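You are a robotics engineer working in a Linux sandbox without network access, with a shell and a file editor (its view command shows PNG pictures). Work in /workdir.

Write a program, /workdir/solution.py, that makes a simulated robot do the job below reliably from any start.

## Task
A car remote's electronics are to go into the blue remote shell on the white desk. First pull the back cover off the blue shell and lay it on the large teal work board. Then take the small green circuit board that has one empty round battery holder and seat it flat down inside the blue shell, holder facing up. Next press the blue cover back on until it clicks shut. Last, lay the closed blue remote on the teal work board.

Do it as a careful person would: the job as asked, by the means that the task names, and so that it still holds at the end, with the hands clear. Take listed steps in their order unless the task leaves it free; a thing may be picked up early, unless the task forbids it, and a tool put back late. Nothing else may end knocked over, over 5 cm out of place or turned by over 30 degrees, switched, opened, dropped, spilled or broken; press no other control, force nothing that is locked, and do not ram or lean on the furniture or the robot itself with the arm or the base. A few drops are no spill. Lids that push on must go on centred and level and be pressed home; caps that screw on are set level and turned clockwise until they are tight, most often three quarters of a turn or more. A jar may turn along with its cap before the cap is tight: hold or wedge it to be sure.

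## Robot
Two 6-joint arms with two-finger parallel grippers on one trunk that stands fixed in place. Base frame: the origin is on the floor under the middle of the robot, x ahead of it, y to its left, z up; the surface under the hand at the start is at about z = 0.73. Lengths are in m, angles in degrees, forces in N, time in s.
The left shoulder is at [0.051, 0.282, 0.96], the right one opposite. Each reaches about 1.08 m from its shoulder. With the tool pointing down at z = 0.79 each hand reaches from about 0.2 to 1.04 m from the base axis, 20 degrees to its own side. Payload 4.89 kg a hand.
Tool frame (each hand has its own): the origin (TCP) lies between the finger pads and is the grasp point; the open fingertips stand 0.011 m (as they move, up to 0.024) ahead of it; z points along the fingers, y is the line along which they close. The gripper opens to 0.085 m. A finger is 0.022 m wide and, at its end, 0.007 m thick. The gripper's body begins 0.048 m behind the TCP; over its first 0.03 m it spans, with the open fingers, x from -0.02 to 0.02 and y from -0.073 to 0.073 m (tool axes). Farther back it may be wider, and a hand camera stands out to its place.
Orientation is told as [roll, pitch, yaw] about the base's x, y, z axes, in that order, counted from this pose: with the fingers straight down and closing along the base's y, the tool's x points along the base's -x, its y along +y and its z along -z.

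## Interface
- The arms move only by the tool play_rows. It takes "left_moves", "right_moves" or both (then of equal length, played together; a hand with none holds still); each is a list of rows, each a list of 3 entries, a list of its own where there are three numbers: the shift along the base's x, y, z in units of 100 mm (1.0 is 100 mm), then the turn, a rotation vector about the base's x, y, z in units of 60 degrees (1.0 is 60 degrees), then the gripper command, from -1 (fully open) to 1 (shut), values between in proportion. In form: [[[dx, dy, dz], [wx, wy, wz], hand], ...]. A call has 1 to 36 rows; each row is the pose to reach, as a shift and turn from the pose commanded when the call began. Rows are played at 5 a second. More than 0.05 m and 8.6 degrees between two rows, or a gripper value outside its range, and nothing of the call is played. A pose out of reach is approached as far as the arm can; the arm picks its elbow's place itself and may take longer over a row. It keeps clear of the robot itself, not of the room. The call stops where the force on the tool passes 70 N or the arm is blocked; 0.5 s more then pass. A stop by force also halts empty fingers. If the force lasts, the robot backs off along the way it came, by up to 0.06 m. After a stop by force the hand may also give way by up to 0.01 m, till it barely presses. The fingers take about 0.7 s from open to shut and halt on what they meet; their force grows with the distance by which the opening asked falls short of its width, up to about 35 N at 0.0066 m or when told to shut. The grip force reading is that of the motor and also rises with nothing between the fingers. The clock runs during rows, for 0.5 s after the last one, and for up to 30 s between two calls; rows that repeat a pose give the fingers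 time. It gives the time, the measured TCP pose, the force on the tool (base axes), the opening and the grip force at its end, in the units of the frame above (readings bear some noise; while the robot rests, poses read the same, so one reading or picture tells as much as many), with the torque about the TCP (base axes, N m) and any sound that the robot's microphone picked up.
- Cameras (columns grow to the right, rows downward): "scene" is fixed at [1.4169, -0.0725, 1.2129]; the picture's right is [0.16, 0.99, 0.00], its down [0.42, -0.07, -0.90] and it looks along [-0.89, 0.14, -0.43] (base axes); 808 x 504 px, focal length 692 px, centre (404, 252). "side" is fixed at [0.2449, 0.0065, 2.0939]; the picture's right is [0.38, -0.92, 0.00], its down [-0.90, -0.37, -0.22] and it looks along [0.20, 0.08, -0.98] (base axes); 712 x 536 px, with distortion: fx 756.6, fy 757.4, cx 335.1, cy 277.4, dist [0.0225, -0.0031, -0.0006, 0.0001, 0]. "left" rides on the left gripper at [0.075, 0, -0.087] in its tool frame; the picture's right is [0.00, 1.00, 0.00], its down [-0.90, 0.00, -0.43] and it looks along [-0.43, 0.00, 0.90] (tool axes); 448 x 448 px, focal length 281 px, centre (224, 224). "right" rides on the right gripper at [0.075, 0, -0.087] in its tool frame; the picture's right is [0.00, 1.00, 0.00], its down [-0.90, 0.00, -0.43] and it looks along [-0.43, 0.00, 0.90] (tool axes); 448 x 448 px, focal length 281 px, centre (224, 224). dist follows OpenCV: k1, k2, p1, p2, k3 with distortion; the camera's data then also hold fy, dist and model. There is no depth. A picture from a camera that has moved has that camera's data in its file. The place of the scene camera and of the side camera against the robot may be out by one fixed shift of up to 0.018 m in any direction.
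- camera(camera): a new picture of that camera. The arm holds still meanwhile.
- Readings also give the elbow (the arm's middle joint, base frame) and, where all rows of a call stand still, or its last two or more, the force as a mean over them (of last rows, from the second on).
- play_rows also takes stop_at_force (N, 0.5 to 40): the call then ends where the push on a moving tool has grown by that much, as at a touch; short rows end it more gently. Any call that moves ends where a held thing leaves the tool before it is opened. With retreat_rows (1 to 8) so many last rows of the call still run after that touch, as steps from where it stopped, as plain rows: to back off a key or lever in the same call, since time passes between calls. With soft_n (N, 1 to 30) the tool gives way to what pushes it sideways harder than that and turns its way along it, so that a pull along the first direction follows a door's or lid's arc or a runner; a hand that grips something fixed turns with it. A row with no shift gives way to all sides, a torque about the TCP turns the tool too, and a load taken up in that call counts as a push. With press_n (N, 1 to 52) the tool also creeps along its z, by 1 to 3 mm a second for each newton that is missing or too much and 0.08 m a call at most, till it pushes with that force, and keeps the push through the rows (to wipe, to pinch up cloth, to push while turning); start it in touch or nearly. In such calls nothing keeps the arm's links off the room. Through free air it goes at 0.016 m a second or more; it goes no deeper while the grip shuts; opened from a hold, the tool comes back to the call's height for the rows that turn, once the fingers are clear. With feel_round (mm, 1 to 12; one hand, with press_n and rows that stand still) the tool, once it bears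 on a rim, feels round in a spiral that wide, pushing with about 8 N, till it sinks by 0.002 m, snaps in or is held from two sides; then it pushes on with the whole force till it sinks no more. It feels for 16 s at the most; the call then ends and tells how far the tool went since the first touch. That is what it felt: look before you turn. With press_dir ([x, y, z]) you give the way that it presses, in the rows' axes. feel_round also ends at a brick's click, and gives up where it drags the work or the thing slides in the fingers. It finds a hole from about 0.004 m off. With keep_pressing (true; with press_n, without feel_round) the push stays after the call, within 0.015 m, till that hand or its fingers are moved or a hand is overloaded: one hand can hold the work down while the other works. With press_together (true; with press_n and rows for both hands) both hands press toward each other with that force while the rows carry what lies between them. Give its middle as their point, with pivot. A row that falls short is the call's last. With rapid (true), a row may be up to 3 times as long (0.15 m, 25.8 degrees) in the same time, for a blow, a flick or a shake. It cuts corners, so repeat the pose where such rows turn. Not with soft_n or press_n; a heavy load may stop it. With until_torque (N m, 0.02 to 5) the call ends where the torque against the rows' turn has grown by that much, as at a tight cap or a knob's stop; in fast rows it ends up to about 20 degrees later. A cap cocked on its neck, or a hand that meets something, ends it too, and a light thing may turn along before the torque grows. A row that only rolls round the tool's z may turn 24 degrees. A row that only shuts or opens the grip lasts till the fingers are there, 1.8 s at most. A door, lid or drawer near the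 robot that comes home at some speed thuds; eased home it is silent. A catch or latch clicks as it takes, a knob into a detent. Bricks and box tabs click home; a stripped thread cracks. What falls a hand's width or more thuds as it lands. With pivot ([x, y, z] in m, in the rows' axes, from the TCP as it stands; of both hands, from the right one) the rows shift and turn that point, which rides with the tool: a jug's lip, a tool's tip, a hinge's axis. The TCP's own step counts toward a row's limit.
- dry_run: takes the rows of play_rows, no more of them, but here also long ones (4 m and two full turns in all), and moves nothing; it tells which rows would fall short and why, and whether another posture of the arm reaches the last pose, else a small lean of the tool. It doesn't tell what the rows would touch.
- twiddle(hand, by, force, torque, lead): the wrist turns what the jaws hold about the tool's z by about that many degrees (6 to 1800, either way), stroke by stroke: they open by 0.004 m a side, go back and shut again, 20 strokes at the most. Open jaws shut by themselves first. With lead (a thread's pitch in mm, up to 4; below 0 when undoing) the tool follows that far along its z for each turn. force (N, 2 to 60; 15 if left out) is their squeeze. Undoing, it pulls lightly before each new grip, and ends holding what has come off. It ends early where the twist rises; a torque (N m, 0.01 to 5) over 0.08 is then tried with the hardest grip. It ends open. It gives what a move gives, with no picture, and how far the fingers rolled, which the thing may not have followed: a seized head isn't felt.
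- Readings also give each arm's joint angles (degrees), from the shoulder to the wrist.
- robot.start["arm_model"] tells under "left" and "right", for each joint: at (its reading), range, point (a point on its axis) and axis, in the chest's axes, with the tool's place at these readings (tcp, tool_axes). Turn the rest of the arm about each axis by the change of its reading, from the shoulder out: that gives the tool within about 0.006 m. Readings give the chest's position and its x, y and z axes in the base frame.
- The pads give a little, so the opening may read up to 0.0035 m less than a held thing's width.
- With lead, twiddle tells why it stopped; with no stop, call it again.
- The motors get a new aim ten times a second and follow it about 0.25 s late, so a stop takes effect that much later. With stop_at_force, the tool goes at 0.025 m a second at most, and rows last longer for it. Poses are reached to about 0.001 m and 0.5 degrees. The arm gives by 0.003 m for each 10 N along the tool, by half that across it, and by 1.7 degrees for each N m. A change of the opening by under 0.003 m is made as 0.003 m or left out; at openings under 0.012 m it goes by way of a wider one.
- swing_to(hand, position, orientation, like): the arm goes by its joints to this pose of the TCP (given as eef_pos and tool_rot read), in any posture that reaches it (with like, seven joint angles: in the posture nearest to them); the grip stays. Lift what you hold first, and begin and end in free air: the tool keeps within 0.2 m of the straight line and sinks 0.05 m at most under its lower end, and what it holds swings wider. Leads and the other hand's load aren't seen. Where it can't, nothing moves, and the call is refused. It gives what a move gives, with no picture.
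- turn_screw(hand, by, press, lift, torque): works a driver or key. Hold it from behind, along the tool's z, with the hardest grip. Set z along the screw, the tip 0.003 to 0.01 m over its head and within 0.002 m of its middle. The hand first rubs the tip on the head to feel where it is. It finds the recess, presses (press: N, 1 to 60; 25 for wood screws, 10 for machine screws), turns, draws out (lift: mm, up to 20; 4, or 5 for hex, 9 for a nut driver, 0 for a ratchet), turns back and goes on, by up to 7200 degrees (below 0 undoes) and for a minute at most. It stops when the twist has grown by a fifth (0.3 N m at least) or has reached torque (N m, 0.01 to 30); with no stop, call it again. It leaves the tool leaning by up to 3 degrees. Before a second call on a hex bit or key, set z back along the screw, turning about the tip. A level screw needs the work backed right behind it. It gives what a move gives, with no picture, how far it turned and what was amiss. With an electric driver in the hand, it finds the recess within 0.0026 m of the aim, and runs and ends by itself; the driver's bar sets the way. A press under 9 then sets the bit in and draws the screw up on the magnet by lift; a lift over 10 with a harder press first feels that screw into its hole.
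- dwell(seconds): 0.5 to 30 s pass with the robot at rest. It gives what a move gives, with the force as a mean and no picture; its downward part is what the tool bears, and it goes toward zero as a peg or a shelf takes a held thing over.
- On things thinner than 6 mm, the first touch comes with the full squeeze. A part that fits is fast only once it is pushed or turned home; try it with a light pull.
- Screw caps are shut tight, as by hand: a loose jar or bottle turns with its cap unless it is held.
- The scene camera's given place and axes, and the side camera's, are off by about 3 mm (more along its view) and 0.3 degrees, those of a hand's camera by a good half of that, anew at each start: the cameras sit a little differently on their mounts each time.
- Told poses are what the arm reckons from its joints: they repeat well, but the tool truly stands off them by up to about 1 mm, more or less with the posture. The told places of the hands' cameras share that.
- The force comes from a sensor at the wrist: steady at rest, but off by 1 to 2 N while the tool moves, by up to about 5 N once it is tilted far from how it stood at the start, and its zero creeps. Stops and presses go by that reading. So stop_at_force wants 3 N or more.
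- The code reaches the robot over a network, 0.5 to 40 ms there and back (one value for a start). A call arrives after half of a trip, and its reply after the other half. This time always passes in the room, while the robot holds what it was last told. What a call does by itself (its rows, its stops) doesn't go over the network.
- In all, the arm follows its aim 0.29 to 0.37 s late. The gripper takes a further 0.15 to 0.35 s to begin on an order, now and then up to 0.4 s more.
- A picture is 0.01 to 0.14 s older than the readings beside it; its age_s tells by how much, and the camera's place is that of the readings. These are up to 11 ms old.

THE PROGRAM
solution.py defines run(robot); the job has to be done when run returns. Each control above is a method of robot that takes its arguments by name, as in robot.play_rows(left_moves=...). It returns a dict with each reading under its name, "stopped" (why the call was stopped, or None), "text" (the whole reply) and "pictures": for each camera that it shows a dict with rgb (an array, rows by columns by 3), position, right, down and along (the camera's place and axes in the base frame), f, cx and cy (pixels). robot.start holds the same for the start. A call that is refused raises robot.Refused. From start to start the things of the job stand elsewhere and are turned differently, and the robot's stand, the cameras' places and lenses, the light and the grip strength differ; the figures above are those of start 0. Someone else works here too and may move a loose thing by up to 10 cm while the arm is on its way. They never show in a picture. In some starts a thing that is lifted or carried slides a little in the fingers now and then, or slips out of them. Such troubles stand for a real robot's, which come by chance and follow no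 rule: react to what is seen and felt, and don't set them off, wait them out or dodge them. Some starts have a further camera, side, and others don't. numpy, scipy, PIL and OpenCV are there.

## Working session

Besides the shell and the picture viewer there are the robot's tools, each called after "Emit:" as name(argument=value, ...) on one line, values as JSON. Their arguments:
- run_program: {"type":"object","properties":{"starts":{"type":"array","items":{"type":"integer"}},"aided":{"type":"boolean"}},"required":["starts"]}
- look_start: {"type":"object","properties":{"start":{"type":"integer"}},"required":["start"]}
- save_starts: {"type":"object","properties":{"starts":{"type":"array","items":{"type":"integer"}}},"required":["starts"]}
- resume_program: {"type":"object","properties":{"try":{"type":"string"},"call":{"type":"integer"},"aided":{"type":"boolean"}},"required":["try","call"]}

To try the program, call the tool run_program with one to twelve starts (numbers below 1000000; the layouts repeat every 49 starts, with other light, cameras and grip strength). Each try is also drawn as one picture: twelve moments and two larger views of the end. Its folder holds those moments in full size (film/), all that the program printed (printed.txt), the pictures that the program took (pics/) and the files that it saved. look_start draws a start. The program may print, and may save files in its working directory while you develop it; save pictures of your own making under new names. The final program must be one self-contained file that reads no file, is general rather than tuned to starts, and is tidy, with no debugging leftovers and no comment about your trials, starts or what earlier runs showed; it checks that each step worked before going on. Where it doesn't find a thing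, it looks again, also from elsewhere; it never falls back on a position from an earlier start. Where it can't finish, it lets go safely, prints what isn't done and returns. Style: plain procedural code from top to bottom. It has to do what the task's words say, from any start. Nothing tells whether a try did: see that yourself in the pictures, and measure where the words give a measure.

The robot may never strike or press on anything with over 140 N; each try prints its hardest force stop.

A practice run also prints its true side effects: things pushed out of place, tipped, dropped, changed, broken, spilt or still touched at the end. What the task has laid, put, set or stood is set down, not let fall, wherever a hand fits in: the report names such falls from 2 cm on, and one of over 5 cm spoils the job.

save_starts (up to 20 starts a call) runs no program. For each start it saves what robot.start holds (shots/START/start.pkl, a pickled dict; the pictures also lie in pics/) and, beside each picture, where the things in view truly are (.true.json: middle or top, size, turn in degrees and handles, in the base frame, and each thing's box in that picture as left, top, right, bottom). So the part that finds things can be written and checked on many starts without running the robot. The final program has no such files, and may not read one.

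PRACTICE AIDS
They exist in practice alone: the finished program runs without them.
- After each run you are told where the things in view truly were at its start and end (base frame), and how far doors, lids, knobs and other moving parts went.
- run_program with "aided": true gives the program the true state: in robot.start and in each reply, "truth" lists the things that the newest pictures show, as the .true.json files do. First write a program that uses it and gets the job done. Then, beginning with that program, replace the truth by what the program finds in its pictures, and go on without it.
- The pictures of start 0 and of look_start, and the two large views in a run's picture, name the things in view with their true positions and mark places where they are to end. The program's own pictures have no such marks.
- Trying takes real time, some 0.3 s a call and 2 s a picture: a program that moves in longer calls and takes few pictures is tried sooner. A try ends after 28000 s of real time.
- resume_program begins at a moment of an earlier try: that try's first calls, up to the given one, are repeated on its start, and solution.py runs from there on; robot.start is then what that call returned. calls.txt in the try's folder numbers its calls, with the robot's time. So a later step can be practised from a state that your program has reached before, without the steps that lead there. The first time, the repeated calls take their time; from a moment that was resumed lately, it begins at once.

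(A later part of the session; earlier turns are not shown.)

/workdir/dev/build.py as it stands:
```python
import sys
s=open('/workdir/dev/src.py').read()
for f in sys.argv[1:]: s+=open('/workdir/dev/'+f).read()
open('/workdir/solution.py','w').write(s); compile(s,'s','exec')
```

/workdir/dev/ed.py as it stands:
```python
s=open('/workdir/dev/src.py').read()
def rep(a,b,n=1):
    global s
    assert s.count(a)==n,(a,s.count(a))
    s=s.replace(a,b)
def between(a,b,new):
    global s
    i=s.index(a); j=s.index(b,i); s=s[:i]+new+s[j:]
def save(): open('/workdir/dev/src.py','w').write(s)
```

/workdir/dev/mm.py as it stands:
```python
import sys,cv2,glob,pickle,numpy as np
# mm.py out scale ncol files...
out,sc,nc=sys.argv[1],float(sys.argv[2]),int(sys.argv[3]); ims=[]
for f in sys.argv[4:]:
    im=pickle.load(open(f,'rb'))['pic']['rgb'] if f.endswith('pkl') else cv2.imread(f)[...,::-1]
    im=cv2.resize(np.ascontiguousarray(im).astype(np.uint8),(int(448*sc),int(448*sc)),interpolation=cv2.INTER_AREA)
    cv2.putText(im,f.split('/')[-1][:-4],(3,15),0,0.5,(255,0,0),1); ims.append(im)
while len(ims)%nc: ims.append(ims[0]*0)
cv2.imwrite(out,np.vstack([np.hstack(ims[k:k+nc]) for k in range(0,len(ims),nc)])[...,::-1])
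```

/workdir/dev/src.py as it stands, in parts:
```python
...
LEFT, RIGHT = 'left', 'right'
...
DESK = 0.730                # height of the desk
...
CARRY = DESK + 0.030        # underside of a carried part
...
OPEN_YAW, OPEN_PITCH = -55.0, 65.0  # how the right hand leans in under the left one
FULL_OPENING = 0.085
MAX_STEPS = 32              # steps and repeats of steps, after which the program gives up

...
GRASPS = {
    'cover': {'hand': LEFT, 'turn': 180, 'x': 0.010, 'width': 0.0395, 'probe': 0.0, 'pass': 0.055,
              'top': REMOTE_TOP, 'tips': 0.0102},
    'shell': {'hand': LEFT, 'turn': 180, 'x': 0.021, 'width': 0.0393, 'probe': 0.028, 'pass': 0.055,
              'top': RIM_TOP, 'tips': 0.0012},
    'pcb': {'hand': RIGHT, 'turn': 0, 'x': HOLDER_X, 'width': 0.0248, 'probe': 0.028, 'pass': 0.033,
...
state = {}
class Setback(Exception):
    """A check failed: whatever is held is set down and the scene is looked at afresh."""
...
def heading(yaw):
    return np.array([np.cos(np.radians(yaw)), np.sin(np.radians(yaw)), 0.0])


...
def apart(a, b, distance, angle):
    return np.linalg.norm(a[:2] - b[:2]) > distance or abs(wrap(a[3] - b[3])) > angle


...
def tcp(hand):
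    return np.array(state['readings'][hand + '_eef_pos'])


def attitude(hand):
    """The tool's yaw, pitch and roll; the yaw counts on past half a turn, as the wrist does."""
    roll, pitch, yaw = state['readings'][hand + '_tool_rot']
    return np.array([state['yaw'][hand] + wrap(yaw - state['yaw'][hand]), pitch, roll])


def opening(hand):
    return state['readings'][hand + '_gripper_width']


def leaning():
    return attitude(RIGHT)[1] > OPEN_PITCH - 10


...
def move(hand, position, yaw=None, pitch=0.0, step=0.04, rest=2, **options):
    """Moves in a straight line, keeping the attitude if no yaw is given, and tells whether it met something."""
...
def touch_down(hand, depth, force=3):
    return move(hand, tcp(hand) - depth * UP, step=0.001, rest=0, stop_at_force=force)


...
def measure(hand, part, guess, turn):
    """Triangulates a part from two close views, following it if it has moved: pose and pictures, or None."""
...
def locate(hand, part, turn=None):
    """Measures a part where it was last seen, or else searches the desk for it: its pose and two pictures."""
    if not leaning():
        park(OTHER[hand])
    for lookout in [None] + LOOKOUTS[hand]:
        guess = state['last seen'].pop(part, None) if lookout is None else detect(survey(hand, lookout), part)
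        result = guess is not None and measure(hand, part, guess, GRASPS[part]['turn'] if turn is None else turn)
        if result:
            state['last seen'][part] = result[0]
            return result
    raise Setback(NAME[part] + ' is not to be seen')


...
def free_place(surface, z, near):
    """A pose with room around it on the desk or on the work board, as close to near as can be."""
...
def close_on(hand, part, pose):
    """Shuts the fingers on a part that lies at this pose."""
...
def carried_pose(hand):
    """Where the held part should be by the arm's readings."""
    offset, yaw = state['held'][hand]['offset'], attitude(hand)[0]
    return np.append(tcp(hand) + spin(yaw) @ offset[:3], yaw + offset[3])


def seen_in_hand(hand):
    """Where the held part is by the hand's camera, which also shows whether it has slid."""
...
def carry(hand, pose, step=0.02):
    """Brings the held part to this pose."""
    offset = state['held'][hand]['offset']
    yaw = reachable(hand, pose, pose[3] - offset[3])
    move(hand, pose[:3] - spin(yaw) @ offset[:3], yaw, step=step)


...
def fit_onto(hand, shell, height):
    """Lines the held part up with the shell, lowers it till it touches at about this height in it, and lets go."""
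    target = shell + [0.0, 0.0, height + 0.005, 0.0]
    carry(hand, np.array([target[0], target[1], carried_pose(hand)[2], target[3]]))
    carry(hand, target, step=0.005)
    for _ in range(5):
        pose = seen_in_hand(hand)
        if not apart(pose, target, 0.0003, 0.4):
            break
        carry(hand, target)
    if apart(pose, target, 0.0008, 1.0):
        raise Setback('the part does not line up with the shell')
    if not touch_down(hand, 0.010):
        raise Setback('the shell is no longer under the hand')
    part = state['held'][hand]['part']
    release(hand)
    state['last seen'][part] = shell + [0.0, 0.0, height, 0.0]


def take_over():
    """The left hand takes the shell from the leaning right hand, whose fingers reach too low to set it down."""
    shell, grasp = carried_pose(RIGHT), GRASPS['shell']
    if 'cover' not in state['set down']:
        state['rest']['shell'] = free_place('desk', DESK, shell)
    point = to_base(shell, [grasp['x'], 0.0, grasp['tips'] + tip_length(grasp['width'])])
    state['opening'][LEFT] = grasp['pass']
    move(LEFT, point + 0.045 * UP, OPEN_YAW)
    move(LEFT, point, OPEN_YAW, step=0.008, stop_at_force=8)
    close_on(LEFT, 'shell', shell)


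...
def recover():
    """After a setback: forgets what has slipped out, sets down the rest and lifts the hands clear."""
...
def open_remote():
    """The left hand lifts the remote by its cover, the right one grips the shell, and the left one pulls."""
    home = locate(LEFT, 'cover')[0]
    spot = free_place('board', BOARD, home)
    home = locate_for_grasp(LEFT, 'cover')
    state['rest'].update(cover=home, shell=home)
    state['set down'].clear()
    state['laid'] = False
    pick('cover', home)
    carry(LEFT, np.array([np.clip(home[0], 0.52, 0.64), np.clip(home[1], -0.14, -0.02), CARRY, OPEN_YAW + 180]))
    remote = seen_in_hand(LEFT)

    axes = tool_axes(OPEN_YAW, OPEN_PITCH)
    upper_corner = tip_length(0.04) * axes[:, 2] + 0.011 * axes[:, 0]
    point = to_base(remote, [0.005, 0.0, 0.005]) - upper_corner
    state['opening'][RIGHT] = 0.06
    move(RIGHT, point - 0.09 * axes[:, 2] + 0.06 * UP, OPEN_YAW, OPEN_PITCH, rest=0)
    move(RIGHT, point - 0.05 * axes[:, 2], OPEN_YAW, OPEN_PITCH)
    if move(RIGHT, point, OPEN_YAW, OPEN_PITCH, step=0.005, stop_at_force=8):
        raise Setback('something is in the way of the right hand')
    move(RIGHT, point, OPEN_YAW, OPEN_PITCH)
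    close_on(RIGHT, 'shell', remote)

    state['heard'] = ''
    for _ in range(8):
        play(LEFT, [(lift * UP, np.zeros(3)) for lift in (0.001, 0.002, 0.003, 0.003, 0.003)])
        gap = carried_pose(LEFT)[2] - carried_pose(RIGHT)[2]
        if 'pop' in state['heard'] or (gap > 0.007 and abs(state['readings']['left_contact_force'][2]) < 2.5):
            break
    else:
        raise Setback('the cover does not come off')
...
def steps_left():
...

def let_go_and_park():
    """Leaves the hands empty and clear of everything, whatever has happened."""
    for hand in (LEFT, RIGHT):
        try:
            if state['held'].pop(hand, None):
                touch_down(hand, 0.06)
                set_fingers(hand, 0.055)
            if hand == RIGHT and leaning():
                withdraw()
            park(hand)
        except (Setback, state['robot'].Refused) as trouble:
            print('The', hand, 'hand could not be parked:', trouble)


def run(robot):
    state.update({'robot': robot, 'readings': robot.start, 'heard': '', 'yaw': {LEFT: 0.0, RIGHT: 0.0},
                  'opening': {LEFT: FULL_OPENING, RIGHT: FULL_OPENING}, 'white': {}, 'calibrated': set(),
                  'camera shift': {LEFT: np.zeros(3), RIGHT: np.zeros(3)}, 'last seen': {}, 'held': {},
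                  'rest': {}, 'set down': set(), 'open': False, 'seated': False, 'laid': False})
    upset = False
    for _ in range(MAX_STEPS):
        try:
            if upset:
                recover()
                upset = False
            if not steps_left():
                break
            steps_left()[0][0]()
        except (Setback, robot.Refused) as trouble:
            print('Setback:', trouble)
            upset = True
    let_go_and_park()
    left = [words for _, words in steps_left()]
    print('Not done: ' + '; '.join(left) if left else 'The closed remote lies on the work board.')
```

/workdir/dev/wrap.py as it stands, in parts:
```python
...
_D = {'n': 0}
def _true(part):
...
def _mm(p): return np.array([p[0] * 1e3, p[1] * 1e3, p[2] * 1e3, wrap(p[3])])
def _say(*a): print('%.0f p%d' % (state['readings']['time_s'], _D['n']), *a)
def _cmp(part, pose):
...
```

Emit:
resume_program(try="020_start0", call=129)

```text
start 0: the program ran to its end; ended at 267 s after 77 calls; force stops 0; side effects: new shell/cap is still touched; picture: runs/021_start0/film.png
truly, at the start (base frame, m): new remote shell middle [0.587, -0.09, 0.735], turned -180.0 degrees; work board middle [0.619, 0.252, 0.736], turned -112.0 degrees; grey remote's circuit board middle [0.697, -0.081, 0.732], turned 37.0 degrees; blue remote's front shell top [0.58, -0.09, 0.736], turned -180.0 degrees; small plastic bag middle [0.563, 0.215, 0.744]; small plastic bag middle [0.558, 0.298, 0.744]; open plastic bag middle [0.55, 0.405, 0.789]; bag of spare parts middle [0.75, 0.378, 0.772]; signal tester button middle [0.686, -0.275, 0.755], slid to -0.0 (shut 0.0, open 0.002); coin cell middle [0.542, -0.315, 0.736], turned -90.0 degrees; signal tester middle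 [0.68, -0.275, 0.741], turned -90.0 degrees; coin cell middle [0.539, -0.345, 0.736], turned -90.0 degrees; cell tester button middle [0.671, -0.365, 0.755], slid to -0.0 (shut 0.0, open 0.002); cell tray middle [0.54, -0.345, 0.733], turned 90.0 degrees; plastic job tag middle [0.682, -0.18, 0.731], turned -94.0 degrees; remote back cover middle [0.58, -0.09, 0.742], turned -180.0 degrees
truly, at the end (base frame, m): new remote shell middle [0.585, -0.09, 0.735], turned 180.0 degrees; work board middle [0.619, 0.252, 0.736], turned -112.0 degrees; grey remote's circuit board middle [0.579, -0.09, 0.738], turned 180.0 degrees; blue remote's front shell top [0.579, -0.09, 0.736], turned 180.0 degrees; remote back cover middle [0.581, -0.091, 0.752], turned 179.0 degrees; plastic job tag middle [0.682, -0.18, 0.731], turned -94.0 degrees; plastic job tag middle [0.729, -0.168, 0.731], turned -87.0 degrees; signal tester middle [0.68, -0.275, 0.741], turned -90.0 degrees; signal tester button middle [0.686, -0.275, 0.755], slid to -0.0 (shut 0.0, open 0.002); coin cell middle [0.542, -0.315, 0.736], turned -90.0 degrees; coin cell middle [0.542, -0.375, 0.736], turned -90.0 degrees; coin cell middle [0.539, -0.345, 0.736], turned -90.0 degrees; cell tray middle [0.54, -0.345, 0.733], turned 90.0 degrees; remote shell middle [0.607, -0.469, 0.741], turned 176.0 degrees; remote shell middle [0.607, -0.527, 0.741], turned 1.0 degrees; spares box latch middle [0.557, -0.585, 0.757], turned to -0.0 degrees (shut 0.0, open 80.0)
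truly, parts that move: signal tester button slides from 0 (shut) to 2 (open) mm: -0 at the start, -0 to -0 on the way, -0 at the end; cell tester button slides from 0 (shut) to 2 (open) mm: -0 at the start, -0 to -0 on the way, -0 at the end; spares box lid turns from 0 (shut) to 175 (open) degrees: -0 at the start, -0 to -0 on the way, -0 at the end; spares box latch turns from 0 (shut) to 80 (open) degrees: -0 at the start, -0 to -0 on the way, -0 at the end
direct rms [0.59 0.33 0.04 0.28] max [1.13 0.47 0.1  0.48]
   descent [ 0.21  0.11 -0.48  0.  ]
up rms [0.4  0.38 0.45 0.17] max [0.5  0.75 0.76 0.26]
   descent [-0.1  -0.27 -0.5   0.01]
diag rms [0.38 0.38 0.28 0.24] max [0.49 0.75 0.58 0.38]
   descent [ 0.11 -0.29 -0.28 -0.01]
diag+yaw rms [0.22 0.66 0.29 0.19] max [0.38 1.12 0.56 0.29]
   descent [ 0.09 -0.4  -0.3   0.01]
```

```bash
cd /workdir/dev; python3 - <<'E'
from ed import *
between("    for _ in range(5):\n        pose = seen_in_hand","    if not touch_down(hand, 0.010)","""    for attempt in range(8):
        # small moves scatter by a few tenths of a millimetre, so each one is checked and the demand eased
        if not apart(seen_in_hand(hand), target, 0.0004 + 0.00005 * attempt, 0.5 + 0.05 * attempt):
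            break
        carry(hand, target)
    else:
        raise Setback('the part does not line up with the shell')
""")
rep("height + 0.005, 0.0]","height + 0.004, 0.0]")
rep("touch_down(hand, 0.010)","touch_down(hand, 0.009)")
save()
s=open('wrap.py').read()
s=s.replace("def _say(*a): print('%.0f p%d' % (state['readings']['time_s'], _D['n']), *a)","""_print = print
def _say(*a):
    with open('log.txt', 'a') as f: _print('%.0f p%d' % (state['readings']['time_s'], _D['n']), *a, file=f)
def print(*a):
    _say('**', *a); _print('%.0f' % state['readings']['time_s'], ' '.join(map(str, a))[:90])""")
open('wrap.py','w').write(s)
E
python3 build.py wrap.py
```

```text
(no output)
```

Emit:
run_program(starts=[1,2,17,21,37,45], aided=true)

```text
start 1: the program ran to its end; ended at 316 s after 205 calls; force stops 0; side effects: none; picture: runs/022_start1/film.png
truly, at the start (base frame, m): new remote shell middle [0.637, -0.09, 0.735], turned -180.0 degrees; work board middle [0.574, 0.264, 0.736], turned -50.0 degrees; grey remote's circuit board middle [0.632, -0.164, 0.732], turned 21.0 degrees; blue remote's front shell top [0.63, -0.09, 0.736], turned -180.0 degrees; coin cell middle [0.592, -0.315, 0.736], turned -90.0 degrees; coin cell middle [0.589, -0.345, 0.736], turned -90.0 degrees; small plastic bag middle [0.613, 0.215, 0.744]; cell tray middle [0.59, -0.345, 0.733], turned 90.0 degrees; coin cell middle [0.592, -0.375, 0.736], turned -90.0 degrees; small plastic bag middle [0.608, 0.298, 0.744]; cell tester button middle [0.721, -0.365, 0.755], slid to -0.0 (shut 0.0, open 0.002); signal tester button middle [0.736, -0.275, 0.755], slid to -0.0 (shut 0.0, open 0.002); cell tester middle [0.715, -0.365, 0.742], turned -90.0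 degrees; signal tester middle [0.73, -0.275, 0.741], turned -90.0 degrees; remote shell middle [0.657, -0.469, 0.741], turned 176.0 degrees; open plastic bag middle [0.6, 0.405, 0.789]
truly, at the end (base frame, m): new remote shell middle [0.604, 0.091, 0.747], turned -180.0 degrees; work board middle [0.574, 0.264, 0.736], turned -50.0 degrees; grey remote's circuit board middle [0.596, 0.091, 0.75], turned 179.0 degrees; blue remote's front shell top [0.597, 0.091, 0.748], turned -180.0 degrees; open plastic bag middle [0.6, 0.405, 0.789]; small plastic bag middle [0.608, 0.298, 0.744]; small plastic bag middle [0.613, 0.215, 0.744]; coin cell middle [0.592, -0.375, 0.736], turned -90.0 degrees; coin cell middle [0.589, -0.345, 0.736], turned -90.0 degrees; cell tray middle [0.59, -0.345, 0.733], turned 90.0 degrees; coin cell middle [0.592, -0.315, 0.736], turned -90.0 degrees; remote shell middle [0.657, -0.469, 0.741], turned 176.0 degrees; spares box latch middle [0.608, -0.585, 0.757], turned to -0.0 degrees (shut 0.0, open 80.0); remote back cover middle [0.597, 0.091, 0.754], turned -180.0 degrees; remote shell middle [0.657, -0.527, 0.741], turned 1.0 degrees; cell tester button middle [0.721, -0.365, 0.755], slid to -0.0 (shut 0.0, open 0.002)
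truly, parts that move: cell tester button slides from 0 (shut) to 2 (open) mm: -0 at the start, -0 to -0 on the way, -0 at the end; signal tester button slides from 0 (shut) to 2 (open) mm: -0 at the start, -0 to -0 on the way, -0 at the end; grey remote cell clip slides from 0 (shut) to 3 (open) mm: -0 at the start, -0 to -0 on the way, -0 at the end; spares box lid turns from 0 (shut) to 175 (open) degrees: -0 at the start, -0 to -0 on the way, -0 at the end; spares box latch turns from 0 (shut) to 80 (open) degrees: -0 at the start, -0 to -0 on the way, -0 at the end
258 Setback: stopped in row 5 (left hand): the held thing left the tool; the commanded pose is
316 The closed remote lies on the work board.

start 2: the program ran to its end; ended at 286 s after 178 calls; force stops 0; side effects: none; picture: runs/022_start2/film.png
truly, at the start (base frame, m): new remote shell middle [0.537, -0.14, 0.735], turned -180.0 degrees; work board middle [0.516, 0.24, 0.736], turned -23.0 degrees; grey remote's circuit board middle [0.674, -0.142, 0.732], turned 146.0 degrees; blue remote's front shell top [0.53, -0.14, 0.736], turned -180.0 degrees; remote back cover middle [0.53, -0.14, 0.742], turned -180.0 degrees; signal tester button middle [0.636, -0.325, 0.755], slid to -0.0 (shut 0.0, open 0.002); plastic job tag middle [0.632, -0.23, 0.731], turned -94.0 degrees; signal tester middle [0.63, -0.325, 0.741], turned -90.0 degrees; bag of spare parts middle [0.702, 0.331, 0.769]; plastic job tag middle [0.679, -0.218, 0.731], turned -87.0 degrees; coin cell middle [0.492, -0.365, 0.736], turned -90.0 degrees; cell tester button middle [0.621, -0.415, 0.755], slid to -0.0 (shut 0.0, open 0.002); open plastic bag middle [0.5, 0.355, 0.789]; coin cell middle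 [0.489, -0.395, 0.736], turned -90.0 degrees; cell tray middle [0.49, -0.395, 0.733], turned 90.0 degrees; cell tester middle [0.615, -0.415, 0.742], turned -90.0 degrees
truly, at the end (base frame, m): new remote shell middle [0.627, 0.092, 0.747], turned 180.0 degrees; work board middle [0.516, 0.24, 0.736], turned -23.0 degrees; grey remote's circuit board middle [0.619, 0.092, 0.75], turned 179.0 degrees; blue remote's front shell top [0.62, 0.092, 0.748], turned 180.0 degrees; open plastic bag middle [0.5, 0.355, 0.789]; small plastic bag middle [0.508, 0.248, 0.744]; coin cell middle [0.492, -0.425, 0.736], turned -90.0 degrees; coin cell middle [0.489, -0.395, 0.736], turned -90.0 degrees; cell tray middle [0.49, -0.395, 0.733], turned 90.0 degrees; coin cell middle [0.492, -0.365, 0.736], turned -90.0 degrees; cell tester button middle [0.621, -0.415, 0.755], slid to -0.0 (shut 0.0, open 0.002); small plastic bag middle [0.513, 0.165, 0.744]; remote shell middle [0.557, -0.519, 0.741], turned 176.0 degrees; cell tester middle [0.615, -0.415, 0.742], turned -90.0 degrees; signal tester button middle [0.636, -0.325, 0.755], slid to -0.0 (shut 0.0, open 0.002); bag of spare parts middle [0.702, 0.331, 0.769]
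truly, parts that move: signal tester button slides from 0 (shut) to 2 (open) mm: -0 at the start, -0 to -0 on the way, -0 at the end; cell tester button slides from 0 (shut) to 2 (open) mm: -0 at the start, -0 to -0 on the way, -0 at the end; spares box lid turns from 0 (shut) to 175 (open) degrees: -0 at the start, -0 to -0 on the way, -0 at the end; grey remote cell clip slides from 0 (shut) to 3 (open) mm: -0 at the start, -0 to -0 on the way, -0 at the end
286 The closed remote lies on the work board.

start 17: the program ran to its end; ended at 1045 s after 584 calls; force stops 0; side effects: new shell/cap tipped; picture: runs/022_start17/film.png
truly, at the start (base frame, m): new remote shell middle [0.637, -0.09, 0.735], turned -180.0 degrees; work board middle [0.65, 0.17, 0.736], turned -168.0 degrees; grey remote's circuit board middle [0.846, -0.291, 0.732], turned -78.0 degrees; blue remote's front shell top [0.63, -0.09, 0.736], turned -180.0 degrees; cell tester button middle [0.721, -0.365, 0.755], slid to -0.0 (shut 0.0, open 0.002); coin cell middle [0.592, -0.375, 0.736], turned -90.0 degrees; coin cell middle [0.589, -0.345, 0.736], turned -90.0 degrees; cell tray middle [0.59, -0.345, 0.733], turned 90.0 degrees; coin cell middle [0.592, -0.315, 0.736], turned -90.0 degrees; remote shell middle [0.657, -0.469, 0.741], turned 176.0 degrees; cell tester middle [0.715, -0.365, 0.742], turned -90.0 degrees; small plastic bag middle [0.613, 0.215, 0.744]; signal tester button middle [0.736, -0.275, 0.755], slid to -0.0 (shut 0.0, open 0.002); remote shell middle [0.657, -0.527, 0.741], turned 1.0 degrees; signal tester middle [0.73, -0.275, 0.741], turned -90.0 degrees; remote shell middle [0.743, -0.469, 0.741], turned 3.0 degrees
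truly, at the end (base frame, m): new remote shell middle [0.558, -0.115, 0.738], turned 180.0 degrees; work board middle [0.65, 0.17, 0.736], turned -168.0 degrees; grey remote's circuit board middle [0.846, -0.291, 0.732], turned -78.0 degrees; blue remote's front shell top [0.551, -0.115, 0.739], turned 180.0 degrees; small plastic bag middle [0.608, 0.298, 0.744]; open plastic bag middle [0.6, 0.405, 0.777]; small plastic bag middle [0.613, 0.215, 0.744]; coin cell middle [0.592, -0.375, 0.736], turned -90.0 degrees; coin cell middle [0.589, -0.345, 0.736], turned -90.0 degrees; cell tray middle [0.59, -0.345, 0.733], turned 90.0 degrees; coin cell middle [0.592, -0.315, 0.736], turned -90.0 degrees; remote shell middle [0.657, -0.469, 0.741], turned 176.0 degrees; spares box latch middle [0.608, -0.585, 0.757], turned to -0.0 degrees (shut 0.0, open 80.0); remote shell middle [0.657, -0.527, 0.741], turned 1.0 degrees; cell tester button middle [0.721, -0.365, 0.755], slid to -0.0 (shut 0.0, open 0.002); cell tester middle [0.715, -0.365, 0.742], turned -90.0 degrees
truly, parts that move: cell tester button slides from 0 (shut) to 2 (open) mm: -0 at the start, -0 to -0 on the way, -0 at the end; signal tester button slides from 0 (shut) to 2 (open) mm: -0 at the start, -0 to -0 on the way, -0 at the end; spares box latch turns from 0 (shut) to 80 (open) degrees: -0 at the start, -0 to -0 on the way, -0 at the end; spares box lid turns from 0 (shut) to 175 (open) degrees: -0 at the start, -0 to -0 on the way, -0 at the end
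62 Setback: stopped in row 4 (left hand): the held thing left the tool; the commanded pose is
128 Setback: the cover is not to be seen
159 Setback: the cover is not to be seen
189 Setback: the cover is not to be seen
219 Setback: the cover is not to be seen
250 Setback: the cover is not to be seen
280 Setback: the cover is not to be seen
311 Setback: the cover is not to be seen
341 Setback: the cover is not to be seen
371 Setback: the cover is not to be seen
402 Setback: the cover is not to be seen
432 Setback: the cover is not to be seen
462 Setback: the cover is not to be seen
493 Setback: the cover is not to be seen
524 Setback: the cover is not to be seen
554 Setback: the cover is not to be seen
585 Setback: the cover is not to be seen
615 Setback: the cover is not to be seen
646 Setback: the cover is not to be seen
676 Setback: the cover is not to be seen
707 Setback: the cover is not to be seen
737 Setback: the cover is not to be seen
768 Setback: the cover is not to be seen
798 Setback: the cover is not to be seen
829 Setback: the cover is not to be seen
859 Setback: the cover is not to be seen
890 Setback: the cover is not to be seen
920 Setback: the cover is not to be seen
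950 Setback: the cover is not to be seen
981 Setback: the cover is not to be seen
1012 Setback: the cover is not to be seen
1042 Setback: the cover is not to be seen
1045 Not done: lay the cover on the work board; set the shell down; seat the circuit board; pre

start 21: the program ran to its end; ended at 310 s after 210 calls; force stops 0; side effects: none; picture: runs/022_start21/film.png
truly, at the start (base frame, m): new remote shell middle [0.637, -0.14, 0.735], turned -180.0 degrees; work board middle [0.639, 0.132, 0.736], turned 1.0 degrees; grey remote's circuit board middle [0.55, -0.249, 0.732], turned 71.0 degrees; blue remote's front shell top [0.63, -0.14, 0.736], turned -180.0 degrees; small plastic bag middle [0.613, 0.165, 0.744]; coin cell middle [0.592, -0.365, 0.736], turned -90.0 degrees; coin cell middle [0.589, -0.395, 0.736], turned -90.0 degrees; cell tray middle [0.59, -0.395, 0.733], turned 90.0 degrees; small plastic bag middle [0.608, 0.248, 0.744]; remote back cover middle [0.63, -0.14, 0.742], turned -180.0 degrees; coin cell middle [0.592, -0.425, 0.736], turned -90.0 degrees; signal tester button middle [0.736, -0.325, 0.755], slid to -0.0 (shut 0.0, open 0.002); signal tester middle [0.73, -0.325, 0.741], turned -90.0 degrees; cell tester button middle [0.721, -0.415, 0.755], slid to -0.0 (shut 0.0, open 0.002); plastic job tag middle [0.732, -0.23, 0.731], turned -94.0 degrees; cell tester middle [0.715, -0.415, 0.742], turned -90.0 degrees
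truly, at the end (base frame, m): new remote shell middle [0.625, 0.038, 0.747], turned -180.0 degrees; work board middle [0.639, 0.132, 0.736], turned 1.0 degrees; grey remote's circuit board middle [0.619, 0.039, 0.75], turned -179.0 degrees; blue remote's front shell top [0.618, 0.038, 0.748], turned -180.0 degrees; open plastic bag middle [0.6, 0.355, 0.777]; small plastic bag middle [0.608, 0.248, 0.744]; coin cell middle [0.592, -0.425, 0.736], turned -90.0 degrees; coin cell middle [0.589, -0.395, 0.736], turned -90.0 degrees; cell tray middle [0.59, -0.395, 0.733], turned 90.0 degrees; coin cell middle [0.592, -0.365, 0.736], turned -90.0 degrees; small plastic bag middle [0.613, 0.165, 0.744]; remote shell middle [0.657, -0.519, 0.741], turned 176.0 degrees; cell tester button middle [0.721, -0.415, 0.755], slid to -0.0 (shut 0.0, open 0.002); cell tester middle [0.715, -0.415, 0.742], turned -90.0 degrees; remote shell middle [0.657, -0.577, 0.741], turned 1.0 degrees; spares box latch middle [0.607, -0.635, 0.757], turned to -0.0 degrees (shut 0.0, open 80.0)
truly, parts that move: signal tester button slides from 0 (shut) to 2 (open) mm: -0 at the start, -0 to -0 on the way, -0 at the end; cell tester button slides from 0 (shut) to 2 (open) mm: -0 at the start, -0 to -0 on the way, -0 at the end; grey remote cell clip slides from 0 (shut) to 3 (open) mm: -0 at the start, -0 to -0 on the way, -0 at the end; spares box latch turns from 0 (shut) to 80 (open) degrees: -0 at the start, -0 to -0 on the way, -0 at the end
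254 Setback: stopped in row 5 (left hand): the held thing left the tool; the commanded pose is
310 The closed remote lies on the work board.

start 37: the program ran to its end; ended at 293 s after 178 calls; force stops 0; side effects: none; picture: runs/022_start37/film.png
truly, at the start (base frame, m): new remote shell middle [0.637, -0.14, 0.735], turned -180.0 degrees; work board middle [0.692, 0.16, 0.736], turned 95.0 degrees; grey remote's circuit board middle [0.847, -0.173, 0.732], turned -120.0 degrees; blue remote's front shell top [0.63, -0.14, 0.736], turned -180.0 degrees; coin cell middle [0.592, -0.365, 0.736], turned -90.0 degrees; coin cell middle [0.589, -0.395, 0.736], turned -90.0 degrees; cell tray middle [0.59, -0.395, 0.733], turned 90.0 degrees; coin cell middle [0.592, -0.425, 0.736], turned -90.0 degrees; small plastic bag middle [0.613, 0.165, 0.744]; small plastic bag middle [0.608, 0.248, 0.744]; signal tester button middle [0.736, -0.325, 0.755], slid to -0.0 (shut 0.0, open 0.002); open plastic bag middle [0.6, 0.355, 0.789]; signal tester middle [0.73, -0.325, 0.741], turned -90.0 degrees; remote back cover middle [0.63, -0.14, 0.742], turned -180.0 degrees; cell tester button middle [0.721, -0.415, 0.755], slid to -0.0 (shut 0.0, open 0.002); cell tester middle [0.715, -0.415, 0.742], turned -90.0 degrees
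truly, at the end (base frame, m): new remote shell middle [0.613, 0.022, 0.747], turned -180.0 degrees; work board middle [0.692, 0.16, 0.736], turned 95.0 degrees; grey remote's circuit board middle [0.607, 0.022, 0.75], turned -180.0 degrees; blue remote's front shell top [0.607, 0.022, 0.748], turned -180.0 degrees; open plastic bag middle [0.6, 0.355, 0.789]; small plastic bag middle [0.608, 0.248, 0.744]; coin cell middle [0.592, -0.425, 0.736], turned -90.0 degrees; coin cell middle [0.589, -0.395, 0.736], turned -90.0 degrees; cell tray middle [0.59, -0.395, 0.733], turned 90.0 degrees; coin cell middle [0.592, -0.365, 0.736], turned -90.0 degrees; small plastic bag middle [0.613, 0.165, 0.744]; remote shell middle [0.657, -0.519, 0.741], turned 176.0 degrees; cell tester button middle [0.721, -0.415, 0.755], slid to -0.0 (shut 0.0, open 0.002); cell tester middle [0.715, -0.415, 0.742], turned -90.0 degrees; remote shell middle [0.657, -0.577, 0.741], turned 1.0 degrees; spares box latch middle [0.608, -0.635, 0.757], turned to -0.0 degrees (shut 0.0, open 80.0)
truly, parts that move: signal tester button slides from 0 (shut) to 2 (open) mm: -0 at the start, -0 to -0 on the way, -0 at the end; cell tester button slides from 0 (shut) to 2 (open) mm: -0 at the start, -0 to -0 on the way, -0 at the end; spares box latch turns from 0 (shut) to 80 (open) degrees: -0 at the start, -0 to -0 on the way, -0 at the end; grey remote cell clip slides from 0 (shut) to 3 (open) mm: -0 at the start, -0 to -0 on the way, -0 at the end
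293 The closed remote lies on the work board.

start 45: the program ran to its end; ended at 288 s after 175 calls; force stops 0; side effects: none; picture: runs/022_start45/film.png
truly, at the start (base frame, m): new remote shell middle [0.587, -0.09, 0.735], turned -180.0 degrees; work board middle [0.544, 0.166, 0.736], turned 179.0 degrees; grey remote's circuit board middle [0.782, -0.178, 0.732], turned 112.0 degrees; blue remote's front shell top [0.58, -0.09, 0.736], turned -180.0 degrees; coin cell middle [0.542, -0.315, 0.736], turned -90.0 degrees; coin cell middle [0.539, -0.345, 0.736], turned -90.0 degrees; cell tray middle [0.54, -0.345, 0.733], turned 90.0 degrees; signal tester button middle [0.686, -0.275, 0.755], slid to -0.0 (shut 0.0, open 0.002); coin cell middle [0.542, -0.375, 0.736], turned -90.0 degrees; cell tester button middle [0.671, -0.365, 0.755], slid to -0.0 (shut 0.0, open 0.002); signal tester middle [0.68, -0.275, 0.741], turned -90.0 degrees; cell tester middle [0.665, -0.365, 0.742], turned -90.0 degrees; plastic job tag middle [0.682, -0.18, 0.731], turned -94.0 degrees; remote back cover middle [0.58, -0.09, 0.742], turned -180.0 degrees; remote shell middle [0.607, -0.469, 0.741], turned 176.0 degrees; plastic job tag middle [0.729, -0.168, 0.731], turned -87.0 degrees
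truly, at the end (base frame, m): new remote shell middle [0.588, 0.069, 0.747], turned 180.0 degrees; work board middle [0.544, 0.166, 0.736], turned 179.0 degrees; grey remote's circuit board middle [0.581, 0.069, 0.75], turned 180.0 degrees; blue remote's front shell top [0.581, 0.069, 0.748], turned 180.0 degrees; small plastic bag middle [0.558, 0.298, 0.744]; open plastic bag middle [0.55, 0.405, 0.777]; small plastic bag middle [0.563, 0.215, 0.744]; coin cell middle [0.542, -0.375, 0.736], turned -90.0 degrees; coin cell middle [0.539, -0.345, 0.736], turned -90.0 degrees; cell tray middle [0.54, -0.345, 0.733], turned 90.0 degrees; remote shell middle [0.607, -0.469, 0.741], turned 176.0 degrees; coin cell middle [0.542, -0.315, 0.736], turned -90.0 degrees; remote shell middle [0.607, -0.527, 0.741], turned 1.0 degrees; spares box latch middle [0.557, -0.585, 0.757], turned to -0.0 degrees (shut 0.0, open 80.0); cell tester button middle [0.671, -0.365, 0.755], slid to -0.0 (shut 0.0, open 0.002); cell tester middle [0.665, -0.365, 0.742], turned -90.0 degrees
truly, parts that move: signal tester button slides from 0 (shut) to 2 (open) mm: -0 at the start, -0 to -0 on the way, -0 at the end; cell tester button slides from 0 (shut) to 2 (open) mm: -0 at the start, -0 to -0 on the way, -0 at the end; spares box latch turns from 0 (shut) to 80 (open) degrees: -0 at the start, -0 to -0 on the way, -0 at the end; spares box lid turns from 0 (shut) to 175 (open) degrees: -0 at the start, -0 to -0 on the way, -0 at the end; grey remote cell clip slides from 0 (shut) to 3 (open) mm: -0 at the start, -0 to -0 on the way, -0 at the end
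288 The closed remote lies on the work board.
```

```bash
cd /workdir/runs/022_start17; head -12 log.txt | cut -c1-170; ls pics | grep png | head -24 | tr '\n' ' '; F=$(ls pics/*left.png | sed -n '10,15p'); python3 ../../dev/mm.py ../../dev/v.png 1.0 3 $F; cd ../..; for s in 1 2 21 37 45; do echo "== $s"; grep -E "placed|around|heard|sight|not meas" runs/022_start$s/log.txt | cut -c1-150; done
```

```text
11 p4 free board [ 594.6   62.1  742.  -180. ]
22 p8 grasp cover [630.4 -89.6 727.  179.9] err [ 0.4  0.4 -3.3 -0.1] tilt 0 shift [-0.7  1.6  0. ]
39 p9 picked cover [630.2 -89.2 759.9 179.9] err [ 0.2  0.8 -0.4 -0.1] tilt 0 w 39.7
42 p10 held cover [629.2 -91.2 759.6 125.4] err [ 0.2 -0.2 -0.7  0.4] tilt 0
60 p10 ['heard: pop'] {} F [4.4, -0.1, -13.4]
62 p10 ** Setback: stopped in row 4 (left hand): the held thing left the tool; the commanded pose is now the measured one
68 p11 free desk [ 552.4 -115.1  730.  -180. ]
102 p13 not measured cover
111 p15 not measured cover
119 p17 not measured cover
125 p19 not measured cover
128 p20 ** Setback: the cover is not to be seen
000_left.png 000_right.png 000_scene.png 000_side.png 003_left.png 006_left.png 008_left.png 010_left.png 013_left.png 015_left.png 018_left.png 020_left.png 031_left.png 035_left.png 055_left.png 073_left.png 075_left.png 078_left.png 080_left.png 083_left.png 085_left.png 088_left.png 090_left.png 093_left.png == 1
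59 p10 ['heard: pop'] {} F [2.0, 0.4, -14.6]
149 p24 sight shell [ 629.7  -89.3  729.7 -179.6] err [-0.3  0.7 -0.3 -0.6] tilt 0
161 p27 placed z 761.8 cover [592.   90.  733.3 178. ] 0 pcb [ 630.  -90.  736. -180.] 0 shell [ 630.  -90.  730. -179.] 0
164 p29 around True 1.00 [ 0.1 -0.6  6.2 -0.4] z 735.5
196 p34 around True 1.00 [-0.2 -0.6  6.4 -0.8] z 735.9
196 p34 sight shell [ 630.7  -89.2  729.5 -179.4] err [ 0.7  0.8 -0.5 -0.4] tilt 0
208 p36 placed z 763.5 cover [ 630.   -89.   731.3 -179. ] 0 pcb [ 630.  -90.  736. -180.] 0 shell [ 630.  -90.  730. -180.] 0
226 p38 ['heard: snap'] {'press_n': 24} F [-1.4, 2.2, 20.5]
== 2
60 p10 ['heard: pop'] {} F [-1.9, -0.8, -10.8]
157 p24 sight shell [ 530.3 -140.   729.3  179.7] err [-0.7 -0.  -0.7 -0.3] tilt 0
170 p28 placed z 762.1 cover [ 616.    87.   733.3 -180. ] 0 pcb [ 530. -140.  736.  179.] 0 shell [ 531. -140.  730. -180.] 0
174 p30 around True 1.00 [-0.9  0.3  6.2 -0.5] z 736.2
207 p35 around True 0.92 [-1.1  0.2  6.2 -0.4] z 735.9
207 p35 sight shell [ 530.4 -139.6  729.7  179.5] err [-0.6  0.4 -0.3 -0.5] tilt 0
220 p38 placed z 763.4 cover [ 530.  -140.   731.3 -180. ] 0 pcb [ 529. -139.  736.  179.] 0 shell [ 530. -140.  730.  179.] 0
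235 p40 ['heard: snap'] {'press_n': 16} F [-1.2, 1.5, 11.9]
== 21
56 p10 ['heard: pop'] {} F [1.4, 2.0, -9.8]
145 p24 sight shell [ 630.6 -139.1  729.7  179.7] err [-0.4 -0.1 -0.3 -0.3] tilt 0
155 p26 placed z 762.1 cover [626.   40.  733.3 178. ] 0 pcb [ 631. -138.  736. -180.] 0 shell [ 631. -139.  730. -180.] 0
158 p28 around True 0.98 [0.5 0.5 6.5 0. ] z 736.1
190 p33 around True 0.97 [0.1 0.6 6.1 0.1] z 736.7
190 p33 sight shell [ 631.1 -138.   730.6 -179.9] err [0.1 1.  0.6 0.1] tilt 0
207 p40 placed z 765.4 cover [ 632.  -139.   731.3 -180. ] 0 pcb [ 633. -138.  736. -179.] 0 shell [ 631. -138.  730. -179.] 0
221 p42 ['heard: snap'] {'press_n': 16} F [-3.3, 2.5, 11.9]
== 37
63 p10 ['heard: pop'] {} F [2.4, -1.9, -19.1]
164 p24 sight shell [ 630.1 -140.4  729.4  179.6] err [ 1.1 -0.4 -0.6 -0.4] tilt 0
175 p26 placed z 761.8 cover [606.   17.  733.3 179. ] 0 pcb [ 630. -140.  736. -180.] 0 shell [ 629. -140.  730. -180.] 0
179 p28 around True 1.00 [ 0.4 -0.1  5.7  0.1] z 735.5
212 p33 around True 1.00 [ 0.3 -0.2  6.  -0.1] z 736.0
212 p33 sight shell [ 628.3 -139.9  730.   179.5] err [-0.7  0.1 -0.  -0.5] tilt 0
223 p35 placed z 764.1 cover [ 629.  -139.   731.3 -180. ] 0 pcb [ 630. -140.  736. -180.] 0 shell [ 629. -140.  730. -180.] 0
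243 p37 ['heard: snap'] {'press_n': 28} F [-4.5, 3.4, 25.6]
== 45
62 p10 ['heard: pop'] {} F [2.2, -1.5, -15.3]
159 p24 sight shell [579.9 -89.  730.2 180. ] err [-0.1 -0.   0.2 -0. ] tilt 0
171 p26 placed z 762.4 cover [580.   70.  733.3 179. ] 0 pcb [ 580.  -89.  736. -180.] 0 shell [ 580.  -89.  730. -180.] 0
174 p28 around True 0.99 [-0.2  0.5  6.  -0.1] z 736.4
207 p33 around True 0.99 [-0.4  0.4  6.2 -0.1] z 735.6
207 p33 sight shell [ 580.5  -88.6  729.4 -179.8] err [ 0.5  0.4 -0.6  0.2] tilt 0
219 p35 placed z 763.4 cover [ 580.   -89.   731.3 -180. ] 0 pcb [ 580.  -89.  736. -180.] 0 shell [ 580.  -89.  730. -180.] 0
238 p37 ['heard: snap'] {'press_n': 24} F [-4.3, 3.0, 19.9]
```

View /workdir/dev/v.png

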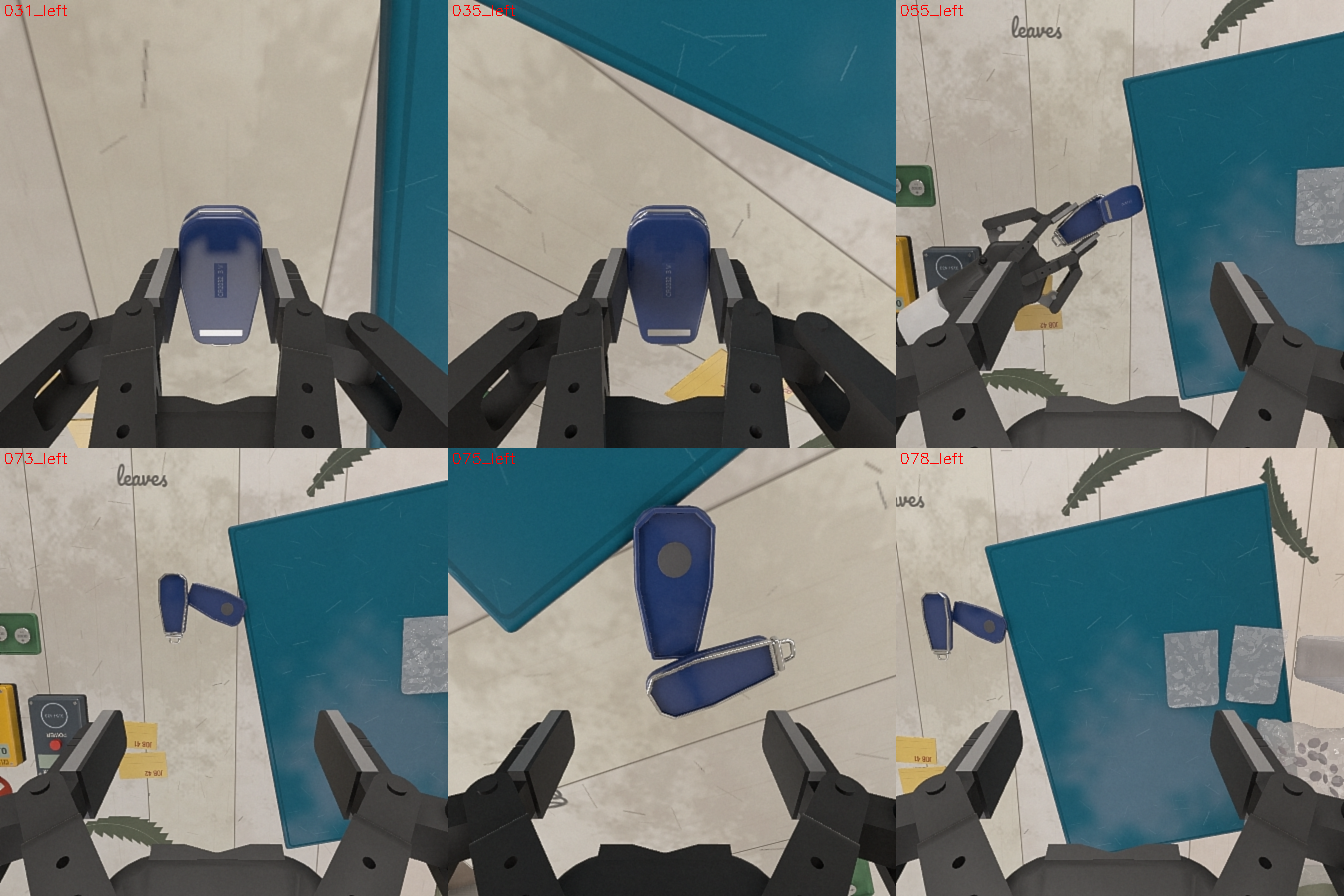

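```bash
cd /workdir/dev; python3 - <<'E'
from ed import *
rep("""    shell, grasp = carried_pose(RIGHT), GRASPS['shell']
    if 'cover' not in state['set down']:
        state['rest']['shell'] = free_place('desk', DESK, shell)
""","""    if 'cover' not in state['set down']:
        # a fallen cover may lean on the shell or lie in its place
        move(RIGHT, state['meeting point'] + 0.05 * heading(OPEN_YAW), step=0.005)
        state['rest']['shell'] = free_place('desk', DESK, carried_pose(RIGHT))
    shell, grasp = carried_pose(RIGHT), GRASPS['shell']
""")
rep("""    close_on(RIGHT, 'shell', remote)
""","""    state['meeting point'] = point
    close_on(RIGHT, 'shell', remote)
""")
rep("""        result = guess is not None and measure(hand, part, guess, GRASPS[part]['turn'] if turn is None else turn)
        if result:
            state['last seen'][part] = result[0]
            return result
""","""        if guess is None:
            continue
        state['first seen'].setdefault(part, guess)
        result = measure(hand, part, guess, GRASPS[part]['turn'] if turn is None else turn)
        if result is not None:
            state['last seen'][part] = result[0]
            return result
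""")
rep("""    carry(LEFT, np.array([np.clip(home[0], 0.52, 0.64), np.clip(home[1], -0.14, -0.02), CARRY, OPEN_YAW + 180]))
""","""    x, y = np.clip(state['first seen']['cover'][:2], [0.52, -0.14], [0.64, -0.02])
    carry(LEFT, np.array([x, y, CARRY, OPEN_YAW + 180]))
""")
rep("'last seen': {}, 'held': {},\n                  'rest': {},","'first seen': {}, 'last seen': {},\n                  'held': {}, 'rest': {},")
between("    upset = False\n    for _","    let_go_and_park()\n    left","""    setbacks, upset = [], False
    for _ in range(MAX_STEPS):
        try:
            if upset:
                recover()
                upset = False
            if not steps_left() or any(setbacks.count(text) > MAX_REPEATS for text in setbacks):
                break
            steps_left()[0][0]()
        except (Setback, robot.Refused) as trouble:
            print('Setback:', trouble)
            setbacks.append(str(trouble))
            upset = True
""")
rep("MAX_STEPS = 32              # steps and repeats of steps, after which the program gives up","""MAX_STEPS = 40              # the program gives up after so many steps, repeated ones included,
MAX_REPEATS = 4             # or when the same setback has come more often than this""")
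save()
E
cat > inject.py <<'E'

# ======== drops for testing the recovery
_real_play = play
_I = {'n': 0, 'rng': None}
def play(hand, rows, **options):
    rows = list(rows)
    if _I['rng'] is None: _I['rng'] = np.random.default_rng(int(abs(state['readings']['left_eef_pos'][0]) * 1e4) + SEED)
    rng = _I['rng']; length = np.linalg.norm(rows[-1][0][:2]) + 0.3 * abs(rows[-1][0][2]) + np.linalg.norm(rows[-1][1]) / 1500
    held = state['held'].get(hand)
    if held and not (hand == RIGHT and leaning()) and not options and _I['n'] < DROPS and rng.random() < RATE[held['part']] * length:
        k = int(rng.integers(0, max(1, len(rows) - 2))); _I['n'] += 1
        w = opening(hand) + 0.012
        rows = (rows + rows[-1:] * 3)[:k + 3]
        moves = [[(10 * s).tolist(), (t / 60).tolist(), 1.0 if j < k else 1 - 2 * w / FULL_OPENING] for j, (s, t) in enumerate(rows)]
        state['readings'] = state['robot'].play_rows(**{hand + '_moves': moves}); state['yaw'][hand] = attitude(hand)[0]
        state['readings'] = state['robot'].play_rows(**{hand + '_moves': [[[0, 0, 0], [0, 0, 0], 1.0]] * 4})
        _say('DROP', held['part'], 'open' if state['open'] else '', tcp(hand) * 1e3, *['%s %s %s' % (p, _mm(_true(p)[0]), _true(p)[1]) for p in _T if _true(p)])
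        raise Setback('drop %d %s' % (_I['n'], held['part']))
    return _real_play(hand, rows, **options)
SEED, DROPS, RATE = 0, 7, {'cover': 3.0, 'shell': 8.0, 'pcb': 5.0}
MAX_STEPS = 50
E
sed -i "s/_print('%.0f' % state\['readings'\]\['time_s'\], ' '.join(map(str, a))\[:90\])/'drop' in str(a) or _print(' '.join(map(str, a))[:70])/" wrap.py; python3 build.py wrap.py inject.py
```

```text
(no output)
```

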